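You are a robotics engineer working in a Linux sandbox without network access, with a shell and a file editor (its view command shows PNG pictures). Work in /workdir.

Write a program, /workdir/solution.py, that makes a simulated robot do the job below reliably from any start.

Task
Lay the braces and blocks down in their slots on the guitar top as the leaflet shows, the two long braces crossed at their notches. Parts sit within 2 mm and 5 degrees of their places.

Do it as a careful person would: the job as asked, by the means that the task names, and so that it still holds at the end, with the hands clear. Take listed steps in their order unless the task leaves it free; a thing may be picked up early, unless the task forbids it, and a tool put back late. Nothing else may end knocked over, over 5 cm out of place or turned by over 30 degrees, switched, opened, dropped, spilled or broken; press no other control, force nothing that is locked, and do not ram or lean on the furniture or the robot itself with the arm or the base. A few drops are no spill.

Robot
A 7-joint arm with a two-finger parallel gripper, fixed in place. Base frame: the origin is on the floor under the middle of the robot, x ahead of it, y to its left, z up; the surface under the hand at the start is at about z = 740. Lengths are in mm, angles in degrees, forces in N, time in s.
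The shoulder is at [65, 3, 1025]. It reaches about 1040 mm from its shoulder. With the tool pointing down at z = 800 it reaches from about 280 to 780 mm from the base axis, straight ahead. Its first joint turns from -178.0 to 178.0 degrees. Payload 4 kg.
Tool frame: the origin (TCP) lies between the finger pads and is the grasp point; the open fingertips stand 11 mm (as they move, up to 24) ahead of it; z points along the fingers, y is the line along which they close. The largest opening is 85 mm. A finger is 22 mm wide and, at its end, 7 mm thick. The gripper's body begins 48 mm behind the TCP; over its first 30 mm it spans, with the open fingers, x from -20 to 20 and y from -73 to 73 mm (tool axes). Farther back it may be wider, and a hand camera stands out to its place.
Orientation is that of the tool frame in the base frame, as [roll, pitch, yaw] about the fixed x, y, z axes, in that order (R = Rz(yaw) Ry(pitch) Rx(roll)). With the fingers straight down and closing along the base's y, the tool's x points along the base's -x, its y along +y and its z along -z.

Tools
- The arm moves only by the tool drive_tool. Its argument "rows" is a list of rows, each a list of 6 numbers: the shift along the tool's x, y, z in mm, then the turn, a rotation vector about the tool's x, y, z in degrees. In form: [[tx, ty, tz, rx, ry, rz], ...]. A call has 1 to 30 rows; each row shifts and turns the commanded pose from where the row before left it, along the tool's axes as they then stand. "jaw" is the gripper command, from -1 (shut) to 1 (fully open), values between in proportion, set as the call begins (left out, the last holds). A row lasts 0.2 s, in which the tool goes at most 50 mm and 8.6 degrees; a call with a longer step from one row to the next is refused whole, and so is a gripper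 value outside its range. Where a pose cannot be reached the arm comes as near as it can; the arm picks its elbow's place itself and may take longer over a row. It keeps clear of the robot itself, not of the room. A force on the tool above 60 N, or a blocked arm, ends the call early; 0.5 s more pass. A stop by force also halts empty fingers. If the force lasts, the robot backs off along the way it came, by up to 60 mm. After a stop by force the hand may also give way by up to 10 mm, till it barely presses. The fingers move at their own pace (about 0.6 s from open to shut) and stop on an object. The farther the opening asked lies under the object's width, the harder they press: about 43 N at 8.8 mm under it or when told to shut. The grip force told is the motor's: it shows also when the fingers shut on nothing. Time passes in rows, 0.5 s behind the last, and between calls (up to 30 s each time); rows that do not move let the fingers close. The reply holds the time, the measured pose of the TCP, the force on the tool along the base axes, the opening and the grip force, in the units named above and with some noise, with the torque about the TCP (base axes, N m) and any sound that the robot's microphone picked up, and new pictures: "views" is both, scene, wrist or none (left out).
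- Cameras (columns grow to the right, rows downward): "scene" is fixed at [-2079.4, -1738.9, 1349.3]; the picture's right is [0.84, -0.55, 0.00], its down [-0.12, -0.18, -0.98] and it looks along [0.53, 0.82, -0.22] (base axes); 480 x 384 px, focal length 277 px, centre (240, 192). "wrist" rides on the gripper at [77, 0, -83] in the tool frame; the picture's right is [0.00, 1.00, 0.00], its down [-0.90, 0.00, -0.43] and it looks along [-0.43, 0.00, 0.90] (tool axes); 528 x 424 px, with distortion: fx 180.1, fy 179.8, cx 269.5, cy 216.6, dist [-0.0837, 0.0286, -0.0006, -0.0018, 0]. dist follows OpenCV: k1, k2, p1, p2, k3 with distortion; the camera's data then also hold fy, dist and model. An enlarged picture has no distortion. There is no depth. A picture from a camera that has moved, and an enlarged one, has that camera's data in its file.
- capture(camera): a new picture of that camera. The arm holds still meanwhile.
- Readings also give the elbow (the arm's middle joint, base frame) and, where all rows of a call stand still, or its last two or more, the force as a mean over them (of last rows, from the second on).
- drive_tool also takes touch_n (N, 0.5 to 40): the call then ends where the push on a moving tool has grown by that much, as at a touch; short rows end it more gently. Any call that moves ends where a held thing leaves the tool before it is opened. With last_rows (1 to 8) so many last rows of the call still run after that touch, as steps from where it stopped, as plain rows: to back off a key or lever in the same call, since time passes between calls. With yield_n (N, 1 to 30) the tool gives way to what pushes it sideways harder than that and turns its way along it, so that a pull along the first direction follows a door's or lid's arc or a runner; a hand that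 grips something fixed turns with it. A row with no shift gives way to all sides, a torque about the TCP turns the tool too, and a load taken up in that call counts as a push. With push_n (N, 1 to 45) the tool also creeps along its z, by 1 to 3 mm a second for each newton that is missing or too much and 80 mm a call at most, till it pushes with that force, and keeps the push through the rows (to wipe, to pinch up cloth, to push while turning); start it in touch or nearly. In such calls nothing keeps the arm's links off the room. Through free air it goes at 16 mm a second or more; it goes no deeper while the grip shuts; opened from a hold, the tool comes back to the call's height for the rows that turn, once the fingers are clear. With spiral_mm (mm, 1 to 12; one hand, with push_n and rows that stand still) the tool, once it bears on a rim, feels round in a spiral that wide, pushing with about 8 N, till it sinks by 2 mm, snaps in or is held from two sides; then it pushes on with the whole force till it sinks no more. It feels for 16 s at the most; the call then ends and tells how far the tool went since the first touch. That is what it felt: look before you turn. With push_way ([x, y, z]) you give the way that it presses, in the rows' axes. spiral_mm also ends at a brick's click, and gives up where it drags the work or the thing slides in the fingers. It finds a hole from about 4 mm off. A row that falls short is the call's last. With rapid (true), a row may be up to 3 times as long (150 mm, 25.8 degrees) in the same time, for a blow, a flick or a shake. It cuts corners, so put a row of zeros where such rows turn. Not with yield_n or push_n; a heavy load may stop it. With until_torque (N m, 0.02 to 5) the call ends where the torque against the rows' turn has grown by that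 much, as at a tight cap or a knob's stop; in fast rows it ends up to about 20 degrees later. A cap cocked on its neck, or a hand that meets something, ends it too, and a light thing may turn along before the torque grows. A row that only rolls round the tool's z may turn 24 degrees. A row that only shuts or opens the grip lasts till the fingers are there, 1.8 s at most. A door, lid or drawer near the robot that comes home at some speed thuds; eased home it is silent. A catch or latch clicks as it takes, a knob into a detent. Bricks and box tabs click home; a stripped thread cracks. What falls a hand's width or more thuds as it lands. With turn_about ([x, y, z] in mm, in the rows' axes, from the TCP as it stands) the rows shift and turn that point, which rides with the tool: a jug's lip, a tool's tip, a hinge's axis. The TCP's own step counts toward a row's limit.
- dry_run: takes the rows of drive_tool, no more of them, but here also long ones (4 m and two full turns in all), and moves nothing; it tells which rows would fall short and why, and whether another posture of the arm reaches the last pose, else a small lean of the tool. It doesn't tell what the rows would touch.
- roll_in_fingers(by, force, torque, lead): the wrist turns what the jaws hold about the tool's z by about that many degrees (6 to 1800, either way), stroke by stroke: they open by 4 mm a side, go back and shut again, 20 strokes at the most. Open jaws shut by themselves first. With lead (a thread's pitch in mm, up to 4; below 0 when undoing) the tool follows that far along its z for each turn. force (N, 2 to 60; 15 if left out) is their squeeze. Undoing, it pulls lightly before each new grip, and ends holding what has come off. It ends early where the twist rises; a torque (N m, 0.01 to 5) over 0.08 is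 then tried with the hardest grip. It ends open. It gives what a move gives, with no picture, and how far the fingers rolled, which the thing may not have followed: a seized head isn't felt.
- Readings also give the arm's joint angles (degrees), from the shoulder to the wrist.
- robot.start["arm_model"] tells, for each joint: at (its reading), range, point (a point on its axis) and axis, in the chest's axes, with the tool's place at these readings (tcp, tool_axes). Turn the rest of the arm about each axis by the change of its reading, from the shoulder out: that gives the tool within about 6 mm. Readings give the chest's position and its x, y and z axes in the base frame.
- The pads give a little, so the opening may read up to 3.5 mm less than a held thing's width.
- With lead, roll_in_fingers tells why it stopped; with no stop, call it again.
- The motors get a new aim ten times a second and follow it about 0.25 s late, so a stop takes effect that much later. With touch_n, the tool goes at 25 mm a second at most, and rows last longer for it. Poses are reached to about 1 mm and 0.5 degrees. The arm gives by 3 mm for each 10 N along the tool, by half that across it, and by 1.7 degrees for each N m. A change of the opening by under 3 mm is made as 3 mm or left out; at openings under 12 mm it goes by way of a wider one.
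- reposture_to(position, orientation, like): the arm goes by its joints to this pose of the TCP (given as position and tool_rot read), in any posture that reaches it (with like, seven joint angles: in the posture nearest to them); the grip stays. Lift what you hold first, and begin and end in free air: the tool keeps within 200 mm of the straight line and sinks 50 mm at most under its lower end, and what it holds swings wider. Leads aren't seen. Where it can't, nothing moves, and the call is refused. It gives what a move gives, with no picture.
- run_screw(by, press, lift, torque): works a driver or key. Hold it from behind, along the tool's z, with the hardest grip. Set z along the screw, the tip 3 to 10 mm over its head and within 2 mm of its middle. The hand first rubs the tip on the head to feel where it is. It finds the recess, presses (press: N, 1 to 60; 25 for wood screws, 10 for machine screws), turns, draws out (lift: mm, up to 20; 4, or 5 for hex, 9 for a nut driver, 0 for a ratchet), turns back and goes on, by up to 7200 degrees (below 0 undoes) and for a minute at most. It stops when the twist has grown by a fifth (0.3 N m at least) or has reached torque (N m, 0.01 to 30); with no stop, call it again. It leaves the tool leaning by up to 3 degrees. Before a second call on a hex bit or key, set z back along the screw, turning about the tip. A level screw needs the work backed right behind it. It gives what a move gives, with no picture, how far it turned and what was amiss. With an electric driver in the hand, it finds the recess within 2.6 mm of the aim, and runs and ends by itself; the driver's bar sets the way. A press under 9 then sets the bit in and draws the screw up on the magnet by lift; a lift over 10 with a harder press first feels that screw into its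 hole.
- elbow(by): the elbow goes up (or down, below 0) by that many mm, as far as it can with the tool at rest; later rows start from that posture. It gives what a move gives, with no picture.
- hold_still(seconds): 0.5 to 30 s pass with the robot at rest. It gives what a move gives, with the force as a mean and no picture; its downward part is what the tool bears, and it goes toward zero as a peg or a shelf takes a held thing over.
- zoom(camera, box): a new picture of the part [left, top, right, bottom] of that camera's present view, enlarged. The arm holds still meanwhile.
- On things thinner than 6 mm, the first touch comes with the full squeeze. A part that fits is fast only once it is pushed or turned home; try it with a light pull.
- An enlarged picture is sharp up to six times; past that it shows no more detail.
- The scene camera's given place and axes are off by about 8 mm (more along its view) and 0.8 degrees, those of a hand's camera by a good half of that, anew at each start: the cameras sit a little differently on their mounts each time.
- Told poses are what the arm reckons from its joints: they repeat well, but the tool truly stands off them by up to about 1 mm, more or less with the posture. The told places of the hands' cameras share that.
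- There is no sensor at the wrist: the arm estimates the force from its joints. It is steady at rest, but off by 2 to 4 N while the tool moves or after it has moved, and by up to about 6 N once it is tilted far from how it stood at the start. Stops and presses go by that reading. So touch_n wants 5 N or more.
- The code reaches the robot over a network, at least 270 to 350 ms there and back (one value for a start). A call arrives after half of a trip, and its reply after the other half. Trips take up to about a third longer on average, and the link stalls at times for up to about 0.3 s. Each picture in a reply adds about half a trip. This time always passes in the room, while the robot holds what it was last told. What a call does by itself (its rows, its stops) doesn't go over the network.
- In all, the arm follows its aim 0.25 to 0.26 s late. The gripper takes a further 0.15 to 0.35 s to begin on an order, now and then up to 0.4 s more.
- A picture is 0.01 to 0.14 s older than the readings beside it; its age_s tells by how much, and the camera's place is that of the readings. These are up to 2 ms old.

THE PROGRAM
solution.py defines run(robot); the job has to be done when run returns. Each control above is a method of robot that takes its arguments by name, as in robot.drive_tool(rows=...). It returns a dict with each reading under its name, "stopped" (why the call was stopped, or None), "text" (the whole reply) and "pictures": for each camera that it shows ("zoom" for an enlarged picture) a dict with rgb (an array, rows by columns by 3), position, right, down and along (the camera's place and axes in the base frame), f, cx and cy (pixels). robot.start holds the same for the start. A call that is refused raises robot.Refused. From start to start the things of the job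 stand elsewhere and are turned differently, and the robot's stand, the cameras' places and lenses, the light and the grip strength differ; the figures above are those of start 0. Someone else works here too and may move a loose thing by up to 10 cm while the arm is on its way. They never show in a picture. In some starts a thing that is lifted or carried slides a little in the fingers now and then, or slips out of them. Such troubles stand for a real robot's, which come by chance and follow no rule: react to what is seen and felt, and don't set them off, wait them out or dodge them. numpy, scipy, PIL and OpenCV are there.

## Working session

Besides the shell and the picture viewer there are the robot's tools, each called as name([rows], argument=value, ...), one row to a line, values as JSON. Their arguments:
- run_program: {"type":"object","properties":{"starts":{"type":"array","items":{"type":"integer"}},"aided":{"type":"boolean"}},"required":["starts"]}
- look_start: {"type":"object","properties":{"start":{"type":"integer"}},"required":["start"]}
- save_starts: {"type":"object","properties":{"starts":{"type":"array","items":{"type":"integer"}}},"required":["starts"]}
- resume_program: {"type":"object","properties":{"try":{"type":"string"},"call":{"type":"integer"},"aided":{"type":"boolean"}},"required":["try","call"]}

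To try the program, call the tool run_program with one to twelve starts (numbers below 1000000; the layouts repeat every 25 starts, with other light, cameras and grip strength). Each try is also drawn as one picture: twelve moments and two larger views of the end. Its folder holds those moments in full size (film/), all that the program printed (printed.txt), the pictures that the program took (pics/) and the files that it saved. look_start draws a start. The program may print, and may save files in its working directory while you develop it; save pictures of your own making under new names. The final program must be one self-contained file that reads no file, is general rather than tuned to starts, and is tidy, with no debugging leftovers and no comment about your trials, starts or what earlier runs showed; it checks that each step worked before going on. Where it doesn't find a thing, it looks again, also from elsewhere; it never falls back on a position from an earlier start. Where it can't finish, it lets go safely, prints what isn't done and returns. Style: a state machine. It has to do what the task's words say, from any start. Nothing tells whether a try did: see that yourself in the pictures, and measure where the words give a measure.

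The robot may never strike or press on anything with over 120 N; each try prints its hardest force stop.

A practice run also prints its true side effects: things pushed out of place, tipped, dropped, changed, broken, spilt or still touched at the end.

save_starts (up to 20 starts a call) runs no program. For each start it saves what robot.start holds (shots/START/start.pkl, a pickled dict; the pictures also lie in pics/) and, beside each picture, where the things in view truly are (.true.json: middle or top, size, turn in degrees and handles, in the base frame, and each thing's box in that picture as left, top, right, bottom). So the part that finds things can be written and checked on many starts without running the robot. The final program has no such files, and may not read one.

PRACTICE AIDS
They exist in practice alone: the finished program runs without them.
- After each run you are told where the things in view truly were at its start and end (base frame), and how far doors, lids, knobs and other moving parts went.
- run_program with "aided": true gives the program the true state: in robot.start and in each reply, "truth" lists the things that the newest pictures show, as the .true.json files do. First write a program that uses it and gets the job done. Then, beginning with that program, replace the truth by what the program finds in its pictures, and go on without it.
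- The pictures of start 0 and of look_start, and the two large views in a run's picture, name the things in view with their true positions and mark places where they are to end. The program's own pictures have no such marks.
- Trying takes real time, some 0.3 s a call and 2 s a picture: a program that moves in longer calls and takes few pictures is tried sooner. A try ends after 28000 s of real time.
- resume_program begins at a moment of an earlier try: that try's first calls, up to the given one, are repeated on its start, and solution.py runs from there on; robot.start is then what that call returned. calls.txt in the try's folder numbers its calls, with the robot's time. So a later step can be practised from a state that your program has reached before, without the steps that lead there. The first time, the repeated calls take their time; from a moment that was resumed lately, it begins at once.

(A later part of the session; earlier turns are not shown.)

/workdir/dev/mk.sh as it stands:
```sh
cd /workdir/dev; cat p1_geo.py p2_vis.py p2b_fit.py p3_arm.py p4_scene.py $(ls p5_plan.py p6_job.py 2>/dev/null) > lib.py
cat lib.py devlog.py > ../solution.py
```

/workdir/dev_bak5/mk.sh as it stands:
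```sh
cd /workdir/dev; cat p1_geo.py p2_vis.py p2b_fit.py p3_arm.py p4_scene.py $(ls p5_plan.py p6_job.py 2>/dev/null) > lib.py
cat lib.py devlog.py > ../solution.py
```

View /workdir/pics/a.png

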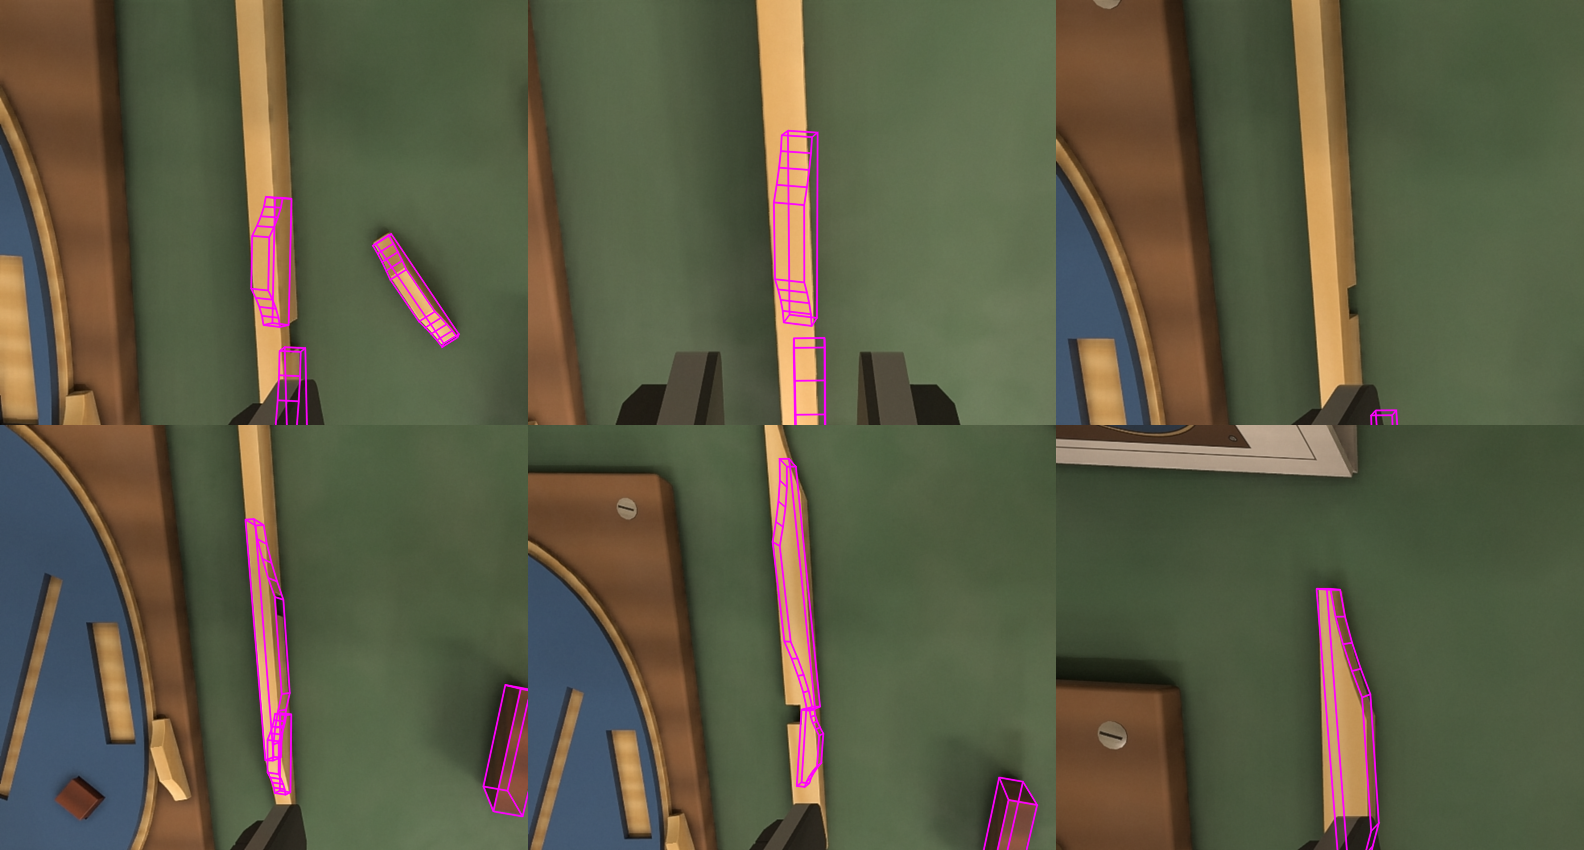

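```bash
cd /workdir/dev; ls; sh mk.sh; wc -l p*.py lib.py; cat p1_geo.py
```

```text
b10.txt
b2.txt
b3.txt
b4.txt
b5.txt
b6.txt
b7.txt
b8.txt
b9.txt
base.py
devlog.py
dl.py
e1.py
e2.py
e3.py
e4.py
e5.py
e6.py
e7.py
e8.py
ed.py
f.sh
g.sh
g17.npy
h.sh
hook_drop.py
hook_probe.py
hook_roll.py
hook_roll2.py
lg.sh
lg2.sh
lib.py
mk.sh
p1_geo.py
p2_vis.py
p2b_fit.py
p3_arm.py
p4_scene.py
p5_plan.py
p6_job.py
res.py
rim.npy
side.txt
t1.py
t10.py
t11.py
t12.py
t13.py
t14.py
t15.py
t16.py
t17.py
t2.py
t20.py
t21.py
t23.py
t24.py
t25.py
t26.py
t27.py
t28.py
t29.py
t3.py
t30.py
t31.py
t32.py
t33.py
t34.py
t35.py
t36.py
t37.py
t38.py
t4.py
t40.py
t41.py
t42.py
t43.py
t44.py
t45.py
t46.py
t47.py
t48.py
t49.py
t5.py
t50.py
t51.py
t6.py
t7.py
t8.py
t9.py
tab.py
v0.py
vars.txt
x_fine.py
x_roll.py
x_roll2.py
x_roll3.py
x_survey.py
   231 p1_geo.py
   251 p2_vis.py
    46 p2b_fit.py
   144 p3_arm.py
   357 p4_scene.py
   370 p5_plan.py
   711 p6_job.py
  2110 lib.py
  4220 total
"""Lay the braces and blocks into the template on the guitar top, in the leaflet's order.

The hand camera is calibrated on the template.  Each part is then found on the bench, gripped,
measured in the fingers, lined up over its slot, felt home, let go and looked at again.
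Lengths are in mm, angles in degrees, poses are 4 x 4 matrices in the base frame.
"""
import collections
import contextlib
import copy
import functools
import itertools

import cv2
import numpy as np
from scipy import ndimage
from scipy.spatial import ConvexHull
from scipy.spatial.transform import Rotation

# ------------------------------------------------------------------ the kit
# Board frame: origin on the bench under the mat's middle, x away from the robot, y to the neck.
BENCH_Z = 740.0
BOARD_HALF, BOARD_SHIFT, BOARD_TOP = (162.0, 224.5), 3.0, 12.0
MAT_TOP, SLOT_DEPTH, SLOT_PLAY = 18.7, 3.7, 0.8
SLOT_FLOOR = MAT_TOP - SLOT_DEPTH
MAT_OUTLINE = [(-202.5, 0), (-200, 36), (-190, 75), (-170, 107), (-150, 123), (-120, 136),
               (-90, 140), (-60, 138), (-30, 130), (0, 117), (30, 104), (55, 100), (80, 102),
               (110, 106), (135, 108), (160, 102), (180, 87), (195, 66), (203, 42), (206, 0)]
SOUND_HOLE = (0.0, 82.0, 41.0)
NOTCH_AT, NOTCH_WIDTH = 15.0, 10.8
REST_HEIGHT = 10.0
LEAFLET_HALF, LEAFLET_RIDGE, LEAFLET_HEIGHT = (96.5, 210.0), 48.0, 265.0

# kind: length, width, height, length and end height of the scallops, colour
KINDS = {
    "flat strip": (130, 16, 8, 0, 0, "light"),
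    "square cleat": (17, 17, 7, 0, 0, "dark"),
    "bridge plate": (74, 22, 4, 0, 0, "dark"),
    "short brace": (46, 7, 11, 13.8, 4.7, "light"),
    "thick brace": (190, 12, 17, 45, 4.7, "light"),
    "tone bar": (125, 8, 13, 37.5, 4.7, "light"),
    "long lower brace": (290, 9, 16, 45, 4.7, "light"),
    "long upper brace": (290, 9, 16, 45, 4.7, "light"),
    "tail block": (62, 15, 40, 0, 0, "dark"),
    "neck block": (55, 28, 40, 0, 0, "dark"),
}
LOWER, UPPER, PLATE = "long lower brace", "long upper brace", "bridge plate"

# The slots in the leaflet's order: kind, x, y, heading (for a long brace, towards its notch).
SLOTS = [
    ("flat strip", 0.0, 162.0, 0), ("square cleat", -62.1, -162.8, 45), (PLATE, 0.0, -61.6, 0),
    ("short brace", -52.0, 103.3, 90), ("short brace", 52.0, 103.3, 90),
    ("short brace", -71.0, -20.6, -42), ("short brace", 71.0, -20.6, 42),
    ("short brace", -103.1, -58.6, -42), ("short brace", 103.1, -58.6, 42),
    ("thick brace", 0.0, 138.1, 0), ("tone bar", 18.0, -108.7, -24), ("tone bar", -4.0, -142.7, -24),
    (LOWER, 10.1, -7.9, 132), (UPPER, -10.1, -7.9, 48),
    ("tail block", 0.0, -188.7, 0), ("neck block", 0.0, 189.7, 0),
]

# ------------------------------------------------------------------ the robot
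UPPER_ARM, FOREARM, HAND_LENGTH = 421.0, 314.4, 309.5
CAMERA_PLACE, CAMERA_TILT = (76.7, 0.0, -83.5), 25.5
FINGER_HALF, FINGER_THICK = 11.0, 7.5
PICTURE_SIZE = (528, 424)
RELEASE = 6.0


# ------------------------------------------------------------------ poses
def pose(place=(0, 0, 0), yaw=0.0, pitch=0.0, roll=0.0):
    angles = np.radians([yaw, pitch, roll])
    (cy, cp, cr), (sy, sp, sr) = np.cos(angles), np.sin(angles)
    return np.array([[cy * cp, cy * sp * sr - sy * cr, cy * sp * cr + sy * sr, place[0]],
                     [sy * cp, sy * sp * sr + cy * cr, sy * sp * cr - cy * sr, place[1]],
                     [-sp, cp * sr, cp * cr, place[2]], [0, 0, 0, 1]])


def twist(six):
    """The pose for a shift and a rotation vector."""
    out = np.eye(4)
    out[:3, :3] = cv2.Rodrigues(np.radians(np.asarray(six[3:6], float)))[0]
    out[:3, 3] = six[:3]
    return out


def untwist(T):
    return np.r_[T[:3, 3], Rotation.from_matrix(T[:3, :3]).as_rotvec(degrees=True)]


def inv(T):
    return np.linalg.inv(T)


def apply(T, points):
    return np.asarray(points, float) @ T[:3, :3].T + T[:3, 3]


def heading(T):
    return float(np.degrees(np.arctan2(T[1, 0], T[0, 0])))


def wrap(angle, period=360.0):
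    return (angle + period / 2) % period - period / 2


def shifted(T, by):
    out = T.copy()
    out[:3, 3] += by
    return out


def raised(T, by):
    return shifted(T, (0, 0, by))


def moved(T, six):
    """T shifted along, and turned about its own origin in, the base axes."""
    out = shifted(T, six[:3])
    out[:3, :3] = twist(six)[:3, :3] @ T[:3, :3]
    return out


FLIP = np.diag([1.0, -1.0, -1.0, 1.0])
MOUNT = pose(CAMERA_PLACE, pitch=-CAMERA_TILT) @ pose(yaw=90)


def hand(place, yaw, lean=0.0, roll=0.0):
    """Fingers down, the camera on the side `yaw`; they lean towards that side by `lean`."""
    return pose(place, yaw, -lean, roll) @ FLIP


def hand_angles(T):
    yaw, pitch, roll = Rotation.from_matrix((T @ FLIP)[:3, :3]).as_euler("ZYX", degrees=True)
    return yaw, -pitch, roll


def aimed(target, yaw, lean, distance):
    """The hand's pose that has `target` on the camera's axis at that distance."""
    T = hand((0, 0, 0), yaw, lean)
    return shifted(T, np.asarray(target, float) - apply(T @ MOUNT, (0, 0, distance)))


def tip_length(opening):
    return float(np.interp(opening, [0, 13, 26, 43, 65, 85], [24.3, 24.4, 24.0, 22.3, 18.1, 11.2]))


def solve(residuals, x0, sigma, prior=None, scale=1.0, rounds=4):
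    """Robust Gauss-Newton; x is drawn towards `prior` with the spreads `sigma`."""
    x, sigma = np.array(x0, float), np.asarray(sigma, float)
    prior = np.zeros_like(x) if prior is None else prior
    for _ in range(rounds):
        r = residuals(x)
        J = np.stack([(residuals(x + d) - r) / 0.01 for d in 0.01 * np.eye(len(x))], 1)
        w = 1 / (1 + (r / scale) ** 2) / scale ** 2
        x -= np.linalg.solve(J.T @ (J * w[:, None]) + np.diag(sigma ** -2.0),
                             J.T @ (w * r) + (x - prior) / sigma ** 2)
    return x


# ------------------------------------------------------------------ solids
def corners(low, high):
    return np.array(list(itertools.product(*zip(low, high))), float)


class Shape:
    """A profile in x and z, drawn out along y.  The origin is the middle of its foot."""

    def __init__(self, kind):
        self.length, self.width, self.height, scallop, end, colour = KINDS[kind]
        self.dark, self.scalloped = colour == "dark", scallop > 0
        half, top = self.length / 2, self.height
        rise = [(half - scallop * t, end + (top - end) * t ** 1.5) for t in np.linspace(0, 1, 5)]
        rise = rise if scallop else [(half, top)]
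        left, right = NOTCH_AT - NOTCH_WIDTH / 2, NOTCH_AT + NOTCH_WIDTH / 2
        under = [(left, 0), (left, top / 2), (right, top / 2), (right, 0)] if kind == UPPER else []
        over = [(right, top), (right, top / 2), (left, top / 2), (left, top)] if kind == LOWER else []
        self.profile = np.array([(-half, 0)] + under + [(half, 0)] + rise + over
                                + [(-x, z) for x, z in rise[::-1]], float)
        self.rise = np.array(rise[::-1]).T
        self.size = np.array([self.length, self.width, self.height], float)
        self.corners = corners((-half, -self.width / 2, 0), (half, self.width / 2, top))
        sides = [np.insert(self.profile, 1, s * self.width / 2, axis=1) for s in (-1, 1)]
        count = len(self.profile)
        self.faces = sides + [np.array([sides[0][i - 1], sides[0][i], sides[1][i], sides[1][i - 1]])
                              for i in range(count)]
        self.vertices = np.vstack(sides)
        self._sample_edges(sides)

    def top(self, x):
        return float(np.interp(abs(x), *self.rise))

    def _sample_edges(self, sides):
        """Points on the convex edges, each with its direction and its two faces' normals."""
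        steps = np.roll(sides[0], -1, 0) - sides[0]
        normals = np.cross((0, -1, 0), steps) * -1
        normals /= np.linalg.norm(normals, axis=1)[:, None]
        edges = []
        for i, normal in enumerate(normals):
            for side, sign in zip(sides, (-1, 1)):
                edges.append((side[i], side[i] + steps[i], normal, (0, sign, 0)))
            if normals[i - 1] @ steps[i] < -0.2 * np.linalg.norm(steps[i]):
                edges.append((sides[0][i], sides[1][i], normals[i - 1], normal))
        rows = []
        for a, b, first, second in edges:
            length = np.linalg.norm(b - a)
            count = int(np.ceil(length / (1.0 if length < 30 else 2.5)))
            rows += [np.r_[a + (b - a) * t / length, (b - a) / length, first, second]
                     for t in (np.arange(count) + 0.5) * length / count if 0.7 < t < length - 0.7]
        self.points, self.tangents, self.first, self.second = np.split(np.array(rows), 4, axis=1)


SHAPES = {kind: Shape(kind) for kind in KINDS}
REST_BARS = [corners((x - 5, -17, 0), (x + 5, 17, REST_HEIGHT)) for x in (-22.5, 22.5)]
REST_BARS.append(corners((-22, -10, 0), (22, 10, 4)))
LEAFLET = np.vstack([corners((-LEAFLET_HALF[0], -LEAFLET_HALF[1], 0), (*LEAFLET_HALF, 4)),
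                     corners((LEAFLET_RIDGE, -LEAFLET_HALF[1], 0), (LEAFLET_RIDGE + 10, LEAFLET_HALF[1], LEAFLET_HEIGHT))])


def finger_solids(opening, margin=0.0):
    """The gripper as convex point sets in the tool frame."""
    tip, gap, m = tip_length(opening), opening / 2, margin
    solids = [corners((-20 - m, -45 - m, -85), (20 + m, 45 + m, -48 + m))]
    for s in (-1, 1):
        solids.append(corners((-FINGER_HALF - m, s * (gap - m), tip - 40),
                              (FINGER_HALF + m, s * (gap + FINGER_THICK + m), tip + m)))
        solids.append(corners((-FINGER_HALF - m, s * (gap + 3), tip - 20), (FINGER_HALF + m, s * (gap + 14.3), tip - 5.5)))
        solids.append(np.vstack([
            corners((-14 - m, s * (gap + 3 - m), tip - 24), (14 + m, s * (gap + 14.3 + m), tip - 16 + m)),
            corners((-20 - m, s * (gap + 1 - m), tip - 50), (20 + m, s * (gap + 30 + m), tip - 38)),
            corners((-20 - m, s * 5, -85), (20 + m, s * (max(gap + 32, 58) + m), -70))]))
    return solids
```

```bash
cd /workdir/dev; cat p2_vis.py
```

```text
# ------------------------------------------------------------------ pictures
class View:
    """A picture of the hand camera, with the camera's pose corrected by `mount_error`."""

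    def __init__(self, picture, opening, mount_error):
        self.rgb = np.asarray(picture["rgb"], np.float32)
        self.focal = np.array([picture["f"], picture.get("fy", picture["f"])], float)
        self.centre = np.array([picture["cx"], picture["cy"]], float) - 0.5
        self.dist = np.asarray(picture.get("dist", np.zeros(5)), float)
        u, _, vt = np.linalg.svd(np.array([picture[k] for k in ("right", "down", "along")], float).T)
        told = np.eye(4)
        told[:3, :3], told[:3, 3] = u @ vt, picture["position"]
        self.tool, self.opening = told @ inv(MOUNT), opening
        self.correct(mount_error)
        red, green, blue = np.moveaxis(cv2.GaussianBlur(self.rgb, (0, 0), 0.8), 2, 0)
        self.warm, self.yellow = red - green, red - blue
        self.woodiness = self.warm / (red + green + 10)
        self.blueness = (blue - np.maximum(red, green)) / (blue + green + 10)
        self.brightness, self.hue = green, self.warm / np.maximum(self.yellow, 1)
        self.contrast = self.warm

    def showing(self, mask):
        """This view, with the mask for what stands out in it."""
        view = copy.copy(self)
        view.contrast = cv2.GaussianBlur(40 * mask.astype(np.float32), (0, 0), 0.8)
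        return view

    def correct(self, mount_error):
        self.camera = self.tool @ MOUNT @ twist(mount_error)
        self.eye = self.camera[:3, 3]

    def displace(self, by):
        self.tool, self.camera = by @ self.tool, by @ self.camera
        self.eye = self.camera[:3, 3]

    def project(self, points, camera=None):
        camera = self.camera if camera is None else camera
        local = (np.asarray(points, float) - camera[:3, 3]) @ camera[:3, :3]
        flat = local[..., :2] / np.maximum(local[..., 2:], 2.0)
        if self.dist.any():
            k1, k2, p1, p2 = self.dist[:4]
            x, y = flat[..., 0], flat[..., 1]
            r = np.minimum(x * x + y * y, 5.0)
            gain = 1 + k1 * r + k2 * r * r
            flat = np.stack([x * gain + 2 * p1 * x * y + p2 * (r + 2 * x * x),
                             y * gain + 2 * p2 * x * y + p1 * (r + 2 * y * y)], -1)
        return np.clip(flat * self.focal + self.centre, -2e4, 2e4)

    def onto_level(self, pixels, z):
        """Where the rays of these pixels meet the height z."""
        flat = (np.asarray(pixels, float).reshape(-1, 2) - self.centre) / self.focal
        if self.dist.any():
            flat = cv2.undistortPoints(flat[:, None], np.eye(3), self.dist)[:, 0]
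        rays = np.c_[flat, np.ones(len(flat))] @ self.camera[:3, :3].T
        return self.eye + rays * ((z - self.eye[2]) / np.minimum(rays[:, 2:], -0.05))

    def on_level(self, z):
        rows, cols = self.warm.shape
        return self.onto_level(np.stack(np.meshgrid(np.arange(cols), np.arange(rows)), -1), z)

    def inside(self, pixels, margin=0.0):
        rows, cols = self.warm.shape
        return ((pixels >= margin) & (pixels <= np.array([cols, rows]) - 1 - margin)).all(-1)

    def faces(self, points):
        """Whether a solid lies ahead of the camera."""
        return ((points - self.eye) @ self.camera[:3, 2]).mean() > 10

    def sample(self, image, pixels):
        return ndimage.map_coordinates(image, [pixels[..., 1], pixels[..., 0]], order=1, mode="nearest")

    def lookup(self, mask, pixels):
        rows, cols = mask.shape
        at = np.clip(np.rint(pixels), 0, (cols - 1, rows - 1)).astype(int)
        return mask[at[..., 1], at[..., 0]]

    def paint(self, solids=(), faces=(), grow=0):
        """The mask of convex point sets and of flat polygons, given in the base frame."""
        mask = np.zeros(self.warm.shape, np.uint8)
        for points in solids:
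            if self.dist.any():
                points = (points[:, None] + (points[None] - points[:, None])
                          * np.array([0, 0.25, 0.5])[:, None, None, None]).reshape(-1, 3)
            hull = cv2.convexHull(np.rint(self.project(points) * 16).astype(np.int32))
            cv2.fillConvexPoly(mask, hull, 1, cv2.LINE_8, 4)
        for points in faces:
            cv2.fillPoly(mask, [np.rint(self.project(points) * 16).astype(np.int32)], 1, cv2.LINE_8, 4)
        if grow:
            mask = cv2.dilate(mask, np.ones((2 * grow + 1,) * 2, np.uint8))
        return mask > 0

    def paint_part(self, kind, T, grow=0):
        return self.paint(faces=[apply(T, face) for face in SHAPES[kind].faces], grow=grow)

    def fingers(self, margin=2.0):
        return self.paint([apply(self.tool, s) for s in finger_solids(self.opening, margin)])

    def edge_frames(self, points, tangents, outwards):
        """Pixels of edge points, their outward normals and the pixels per mm across the edge."""
        pixels = self.project(points)
        along = self.project(points + 0.1 * tangents) - pixels
        normals = along[:, ::-1] * (1, -1) / (np.linalg.norm(along, axis=1)[:, None] + 1e-9)
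        side = ((self.project(points + 0.1 * outwards) - pixels) * normals).sum(1)
        zoom = self.focal[0] / np.maximum((points - self.eye) @ self.camera[:3, 2], 2.0)
        return pixels, normals * np.where(side < 0, -1, 1)[:, None], zoom

    def find_edges(self, image, pixels, normals, reach):
        """The steepest fall of `image` along each normal: how far off it is, and how steep."""
        span = float(np.max(reach)) + 3
        steps = np.arange(-span, span + 0.25, 0.5)
        line = pixels[:, None] + normals[:, None] * steps[:, None]
        aside = normals[:, None, ::-1] * (1.5, -1.5)
        profile = sum(self.sample(image, line + k * aside) for k in (-1, 0, 1)) / 3
        fall = -2 * ndimage.gaussian_filter1d(profile, 1.6, order=1, axis=1, mode="nearest")
        peak = (fall >= np.roll(fall, 1, 1)) & (fall > np.roll(fall, -1, 1))
        nearness = 1 - 0.5 * (steps / reach[:, None]) ** 2
        rated = np.where(peak & (nearness >= 0.5), fall * nearness, 0)
        best, rows = np.clip(rated.argmax(1), 1, len(steps) - 2), np.arange(len(pixels))
        a, b, c = fall[rows, best - 1], fall[rows, best], fall[rows, best + 1]
        offset = steps[best] + 0.5 * np.clip(0.5 * (a - c) / np.minimum(a - 2 * b + c, -1e-6), -1, 1)
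        return offset, np.where(rated[rows, best] > 0, b, 0)


# ------------------------------------------------------------------ the template in a picture
def slot_pose(board, slot):
    _, x, y, angle = SLOTS[slot]
    return board @ pose((x, y, SLOT_FLOOR), angle)


def slot_outline(slot, wider=0.0, height=0.0):
    foot = SHAPES[SLOTS[slot][0]].corners[[0, 2, 6, 4]]
    return apply(slot_pose(np.eye(4), slot), foot + wider * np.sign(foot) + (0, 0, height))


def slot_rims():
    """Points on the slots' rims in the board frame, with direction, outward normal and slot."""
    rows = []
    for slot, (kind, *_) in enumerate(SLOTS):
        T, half = slot_pose(np.eye(4), slot), SHAPES[kind].size[:2] / 2 + SLOT_PLAY
        for axis, sign in itertools.product((0, 1), (-1, 1)):
            out, along, span = sign * np.eye(3)[axis], np.eye(3)[1 - axis], half[1 - axis] - 2
            for t in np.linspace(-span, span, max(4, int(span * 0.7))):
                if kind not in (LOWER, UPPER) or axis == 0 or abs(t - NOTCH_AT) > 9:
                    point = apply(T, out * half[axis] + along * t + (0, 0, SLOT_DEPTH))
                    rows.append(np.r_[point, T[:3, :3] @ along, T[:3, :3] @ out, slot])
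    rows = np.array(rows)
    return rows[:, :3], rows[:, 3:6], rows[:, 6:9], rows[:, 9].astype(int)


RIM, RIM_ALONG, RIM_OUT, RIM_SLOT = slot_rims()
MAT_POLYGON = np.array([(x, y, MAT_TOP) for y, x in MAT_OUTLINE]
                       + [(-x, y, MAT_TOP) for y, x in MAT_OUTLINE[-2:0:-1]])
MAT_BOUTS = [MAT_POLYGON[MAT_POLYGON[:, 1] <= 55], MAT_POLYGON[MAT_POLYGON[:, 1] >= 55]]
BOARD_BOX = corners((-BOARD_HALF[0], BOARD_SHIFT - BOARD_HALF[1], 0),
                    (BOARD_HALF[0], BOARD_SHIFT + BOARD_HALF[1], BOARD_TOP))


def rim_marks(view, board, hidden, reach):
    """The floors' borders that the view shows: board points, found pixels, normals, share found."""
    far_wall = ((apply(inv(board), view.eye) - RIM) * RIM_OUT).sum(1) < 0
    points = RIM - np.outer(far_wall, (0, 0, SLOT_DEPTH))
    turn = board[:3, :3].T
    pixels, normals, zoom = view.edge_frames(apply(board, points), RIM_ALONG @ turn, RIM_OUT @ turn)
    seen = view.inside(pixels, 6) & ~view.lookup(hidden, pixels)
    seen &= (view.eye[2] - board[2, 3]) > 0.45 * np.linalg.norm(apply(board, points) - view.eye, axis=1)
    points, pixels, normals, zoom = points[seen], pixels[seen], normals[seen], zoom[seen]
    if len(points) < 10:
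        return points[:0], pixels[:0], normals[:0], 0.0
    offset, steep = view.find_edges(view.yellow, pixels, normals, np.maximum(reach * zoom, 1.5))
    pixels = pixels + normals * offset[:, None]
    beyond = pixels + normals * np.maximum(2.5, 1.2 * zoom)[:, None]
    good = (steep > max(3.0, 0.3 * np.median(steep))) & (view.sample(view.yellow, beyond) < 0)
    return points[good], pixels[good], normals[good], float(good.mean())


def blue_patch(view):
    """The points of the largest blue patch at the mat's height, and whether it is seen whole."""
    fingers = view.fingers(4)
    blue = (view.blueness > 0.05) & (view.brightness > 35) & ~fingers
    blue = cv2.morphologyEx(blue.astype(np.uint8), cv2.MORPH_OPEN, np.ones((3, 3), np.uint8))
    blue = cv2.morphologyEx(blue, cv2.MORPH_CLOSE, np.ones((15, 15), np.uint8))
    best = None
    for outline in cv2.findContours(blue, cv2.RETR_EXTERNAL, cv2.CHAIN_APPROX_NONE)[0]:
        points = view.onto_level(outline[:, 0], BENCH_Z + MAT_TOP)[:, :2].astype(np.float32)
        area = cv2.contourArea(points)
        if 15e3 < area < 140e3 and np.hypot(*points.mean(0)) < 950 and (best is None or area > best[0]):
            best = area, points
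    return None if best is None else best[1]


def place_template(view, guess, shift, turn):
    """The board's pose near `guess` at which the mat and its slots match the view best."""
    grid = np.stack(np.meshgrid(np.arange(-280, 281, 2.0), np.arange(-280, 281, 2.0), indexing="ij"), -1)
    pixels = view.project(apply(guess, np.dstack([grid, np.full(grid.shape[:2], MAT_TOP)])))
    known = view.inside(pixels) & ~view.lookup(view.fingers(4), pixels)
    seen = np.where(known, np.clip(view.sample(view.blueness, pixels) / 0.08, -1, 1), 0).astype(np.float32)
    edge, best = int(shift / 2), (-np.inf, None)
    for angle in turn:
        T, model = pose(yaw=angle), np.zeros(seen.shape, np.float32)
        polygons = [(MAT_POLYGON * (1.15, 1.1, 1), -1.0), (MAT_POLYGON, 0.5)]
        polygons += [(slot_outline(slot), -2.0) for slot in range(len(SLOTS))]
        for points, value in polygons:
            cv2.fillPoly(model, [np.rint((apply(T, points)[:, 1::-1] + 280) * 8).astype(np.int32)],
                         value, cv2.LINE_8, 4)
        match = cv2.matchTemplate(cv2.copyMakeBorder(seen, *[edge] * 4, cv2.BORDER_CONSTANT), model, cv2.TM_CCORR)
        _, score, _, (col, row) = cv2.minMaxLoc(match)
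        if score > best[0]:
            best = score, guess @ pose((2.0 * (row - edge), 2.0 * (col - edge), 0), angle)
    return best[1]


def calibrate(views, boards, level):
    """The board's pose at this level and the camera's mount error, from rough board poses."""
    marks = []
    for view, board in zip(views, boards):
        view.correct(np.zeros(6))
        marks.append(register(view, board, view.fingers(6), (8, 8, 10, 1, 1, 2), (4, 3, 2, 1))[1])
    x = np.zeros(9 + 3 * len(views))

    def board_of(x):
        return boards[0] @ pose((x[6], x[7], level - boards[0][2, 3]), x[8])

    def residuals(x):
        out = []
        for i, (view, (points, pixels, normals, _)) in enumerate(zip(views, marks)):
            camera = shifted(view.tool @ MOUNT @ twist(x[:6]), x[9 + 3 * i:12 + 3 * i])
            out.append(((view.project(apply(board_of(x), points), camera) - pixels) * normals).sum(1))
        return np.concatenate(out)

    sigma = [10] * 3 + [1] * 3 + [30, 30, 5] + [0.08] * 3 * len(views)
    for scale in (10.0, 2.0, 0.6):
        x = solve(residuals, x, sigma, scale=scale, rounds=3)
    for view in views:
        view.correct(x[:6])
    good = min(m[3] for m in marks) > 0.6 and np.median(np.abs(residuals(x))) < 0.6
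    return (board_of(x), x[:6]) if good else None


def register(view, board, hidden, sigma, reaches):
    """Where the board lies as this view sees it, with the marks that tell so."""
    x, marks = np.zeros(6), None
    pivot = pose(view.onto_level(view.centre, board[2, 3] + MAT_TOP)[0])
    local = inv(pivot) @ board
    for reach in reaches:
        marks = points, pixels, normals, _ = rim_marks(view, moved(pivot, x) @ local, hidden, reach)
        if len(points) >= 10:
            x = solve(lambda y: ((view.project(apply(moved(pivot, y) @ local, points)) - pixels)
                                 * normals).sum(1), x, sigma, scale=0.6 * reach, rounds=3)
    return moved(pivot, x) @ local, marks
```

```bash
cd /workdir/dev; cat p2b_fit.py p3_arm.py
```

```text
# ------------------------------------------------------------------ a part in a picture
FIXED = 1e-3


def outline(view, kind, T, hidden, above=-1.0):
    """The part's silhouette, where the view shows it: part points, pixels, normals, scale."""
    shape = SHAPES[kind]
    sight = apply(inv(T), view.eye) - shape.points
    rim = ((sight * shape.first).sum(1) > 0) != ((sight * shape.second).sum(1) > 0)
    rim &= shape.points[:, 2] > above
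    points, turn = shape.points[rim], T[:3, :3].T
    pixels, normals, zoom = view.edge_frames(apply(T, points), shape.tangents[rim] @ turn,
                                             (shape.first + shape.second)[rim] @ turn)
    keep = view.inside(pixels, 5) & ~view.lookup(view.paint_part(kind, T), pixels + 3 * normals)
    keep &= ~view.lookup(hidden, pixels + 2 * normals) & ~view.lookup(hidden, pixels - normals)
    return points[keep], pixels[keep], normals[keep], zoom[keep]


def fit_part(sights, kind, T, sigma, reaches, above=-1.0):
    """Pull the part's silhouette onto the edges of wood.  `sights` holds (view, hidden) pairs.

    Gives the pose, and the share of the silhouette that has an edge on it."""
    x, share = np.zeros(6), 0.0
    for reach in reaches:
        marks, total = [], 0
        for view, hidden in sights:
            points, pixels, normals, zoom = outline(view, kind, T @ twist(x), hidden, above)
            total += len(points)
            if len(points):
                offset, steep = view.find_edges(view.contrast, pixels, normals, np.maximum(reach * zoom, 2.0))
                pixels = pixels + normals * offset[:, None]
                good = (steep > max(1.5, 0.2 * np.median(steep))) & ~view.lookup(hidden, pixels + 2 * normals)
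                marks.append((view, points[good], pixels[good], normals[good], zoom[good]))

        def residuals(y):
            at = T @ twist(y)
            return np.concatenate([((view.project(apply(at, points)) - pixels) * normals).sum(1)
                                   / np.maximum(1.0, 0.25 * zoom) for view, points, pixels, normals, zoom in marks])

        if sum(len(m[1]) for m in marks) < 8:
            return T, 0.0
        x = solve(residuals, x, sigma, scale=0.7 * reach, rounds=3)
        share = float((np.abs(residuals(x)) < 1.6).sum() / total)
    return T @ twist(x), share


# ------------------------------------------------------------------ the arm
class Blocked(Exception):
    """A move that cannot be made, or that was stopped on its way."""


class Arm:
    """Moves the tool to poses, and keeps track of the pose that is commanded."""

    def __init__(self, robot):
        self.robot = robot
        self.shoulder = np.array(robot.start["chest position"], float)
        self.shoulder[:2] += robot.start["arm_model"]["point"][0][:2]
        self.mount_error = np.zeros(6)
        self.biases = []
        self.note(robot.start)
        self.command, self.camera_ahead = self.tool, 0.0
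        offset = inv(self.tool) @ self.view(robot.start["pictures"]["wrist"]).tool
        self.camera_ahead = offset[2, 3] / MOUNT[2, 2]

    def note(self, reply):
        self.reply, self.opening = reply, float(reply["opening"])
        roll, pitch, yaw = reply["tool_rot"]
        bias = np.mean(self.biases[-12:], 0) if self.biases else 0.0
        self.tool = pose(np.array(reply["position"], float) + bias, yaw, pitch, roll)
        return reply

    # -------------------------------------------------------------- reach
    def bearing(self, T, back=HAND_LENGTH):
        """The side, seen from the shoulder, on which the wrist lies, or a point that far behind T."""
        wrist = apply(T, (0, 0, -back)) - self.shoulder
        return float(np.degrees(np.arctan2(wrist[1], wrist[0])))

    def joints(self, T):
        """Stretch from shoulder to wrist, and the last two joints, with the elbow up."""
        wrist = T[:3, 3] - HAND_LENGTH * T[:3, 2] - self.shoulder
        stretch, out = np.linalg.norm(wrist), np.hypot(wrist[0], wrist[1])
        dip = np.arccos(np.clip((stretch ** 2 + FOREARM ** 2 - UPPER_ARM ** 2) / (2 * stretch * FOREARM), -1, 1))
        slope = np.arctan2(wrist[2], out) - dip
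        forearm = np.r_[wrist[:2] / out * np.cos(slope), np.sin(slope)] @ T[:3, :3]
        return stretch, np.degrees(np.arccos(forearm[2])), np.degrees(np.arctan2(forearm[1], forearm[0]))

    def reaches(self, T, slack=0.0):
        stretch, bend, spin = self.joints(T)
        return 255 + slack < stretch < 729 - slack and 8 < bend < 114 - slack / 3 and abs(spin) < 166 - slack

    # -------------------------------------------------------------- moves
    def path(self, goals, speed=45.0, start=None, turn=8.0):
        """Poses one row apart through the goals, never turning the wrist through its stop."""
        def numbers(T):
            yaw, lean, roll = hand_angles(T)
            return np.r_[T[:3, 3], self.bearing(T) + wrap(yaw - self.bearing(T)), lean, roll]

        poses, here = [], numbers(self.command if start is None else start)
        for goal in goals:
            change = numbers(goal) - here
            if np.abs(change).max() < 0.2 and goal is not goals[-1]:
                continue
            need = max(np.linalg.norm(change[:3]) / speed, np.abs(change[3:]).sum() / turn, 1e-6)
            ramp = np.arange(1, int(np.ceil(need)) + (3 if need > 1 else 1))
            steps = np.minimum(np.minimum(ramp, ramp[::-1]), 2.0)
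            for part in np.cumsum(steps) / steps.sum():
                at = here + change * part
                poses.append(hand(at[:3], *at[3:]))
            here = here + change
        return poses

    def rows(self, poses):
        chain = [self.command] + list(poses)
        return [untwist(inv(a) @ b).round(4).tolist() for a, b in zip(chain, chain[1:])]

    def drive(self, poses, **options):
        """Run the poses as rows.  Tells whether the robot ended the call early."""
        for first in range(0, len(poses), 30):
            chunk = poses[first:first + 30]
            reply = self.note(self.robot.drive_tool(rows=self.rows(chunk), **options))
            self.command = self.tool if reply["stopped"] else chunk[-1]
            if reply["stopped"]:
                return True
        return False

    def move(self, *goals, speed=45.0, **options):
        """Go through free air.  Raises Blocked where the arm does not get there."""
        poses = self.path(goals, speed)
        for first in range(0, len(poses), 30):
            chunk = poses[first:first + 30]
            stopped = self.drive(chunk, **options)
            miss = untwist(inv(chunk[-1]) @ self.tool)
            self.command = self.tool
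            if stopped or np.linalg.norm(miss[:3]) > 15 or np.linalg.norm(miss[3:]) > 3:
                raise Blocked(self.reply["stopped"] or "the arm fell short of a pose")

    def trust(self, share):
        """Take that share of the difference between command and reading for a lasting one."""
        self.command = self.command @ twist(share * untwist(inv(self.command) @ self.tool))

    def descend(self, goal, heights):
        """Come down on the goal by stages, averaging out the arm's errors.  Tells of a touch."""
        for stage, height in enumerate(heights):
            if self.feel(raised(goal, height), 7, 5):
                return True
            self.trust(max(1 / (stage + 1), 0.4))
        return False

    def set_jaws(self, opening, rows=2):
        self.drive([self.command] * rows, jaw=jaw_for(opening))

    def feel(self, goal, force=6.0, step=2.0):
        """Creep to the goal, and tell whether a touch ended that."""
        return self.drive(self.path([goal], step), touch_n=force)

    def unwind(self, T):
        """Go by the joints to T, into the posture with the elbow up and the wrist mid-range."""
        roll, pitch, yaw = Rotation.from_matrix(T[:3, :3]).as_euler("xyz", degrees=True)
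        like = [self.bearing(T), 15, 0, 85, 0, 75, float(self.joints(T)[2])]
        self.note(self.robot.reposture_to(position=T[:3, 3].tolist(), orientation=[roll, pitch, yaw], like=like))
        self.command = self.tool

    # -------------------------------------------------------------- pictures
    def view(self, picture):
        """The picture as a view.  The camera's told place may lie ahead of the mount's, along its axis."""
        place = np.array(picture["position"]) - self.camera_ahead * np.array(picture["along"])
        return View(dict(picture, position=place), self.opening, self.mount_error)

    def look(self, points=None, box=None):
        """An enlarged picture that takes in these points, or this box of the camera's view."""
        if points is not None:
            lens = self.view(dict(self.robot.start["pictures"]["wrist"], rgb=np.zeros((2, 2, 3))))
            pixels = lens.project(points, self.tool @ MOUNT @ twist(self.mount_error))
            box = np.r_[pixels.min(0), pixels.max(0)]
        size = np.array(PICTURE_SIZE, float)
        low, high = np.clip(box[:2], 0, size), np.clip(box[2:], 0, size)
        half = size * np.clip(((high - low) / size).max(), 1 / 6, 1) / 2
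        middle = np.clip((low + high) / 2, half, size - half)
        reply = self.robot.zoom(camera="wrist", box=[int(round(v)) for v in np.r_[middle - half, middle + half]])
        view = self.view(reply["pictures"]["zoom"])
        self.biases.append(view.tool[:3, 3] - np.array(self.reply["position"], float))
        self.tool = view.tool
        return view


def jaw_for(opening):
    return float(np.clip(opening / 42.5 - 1, -1, 1))
```

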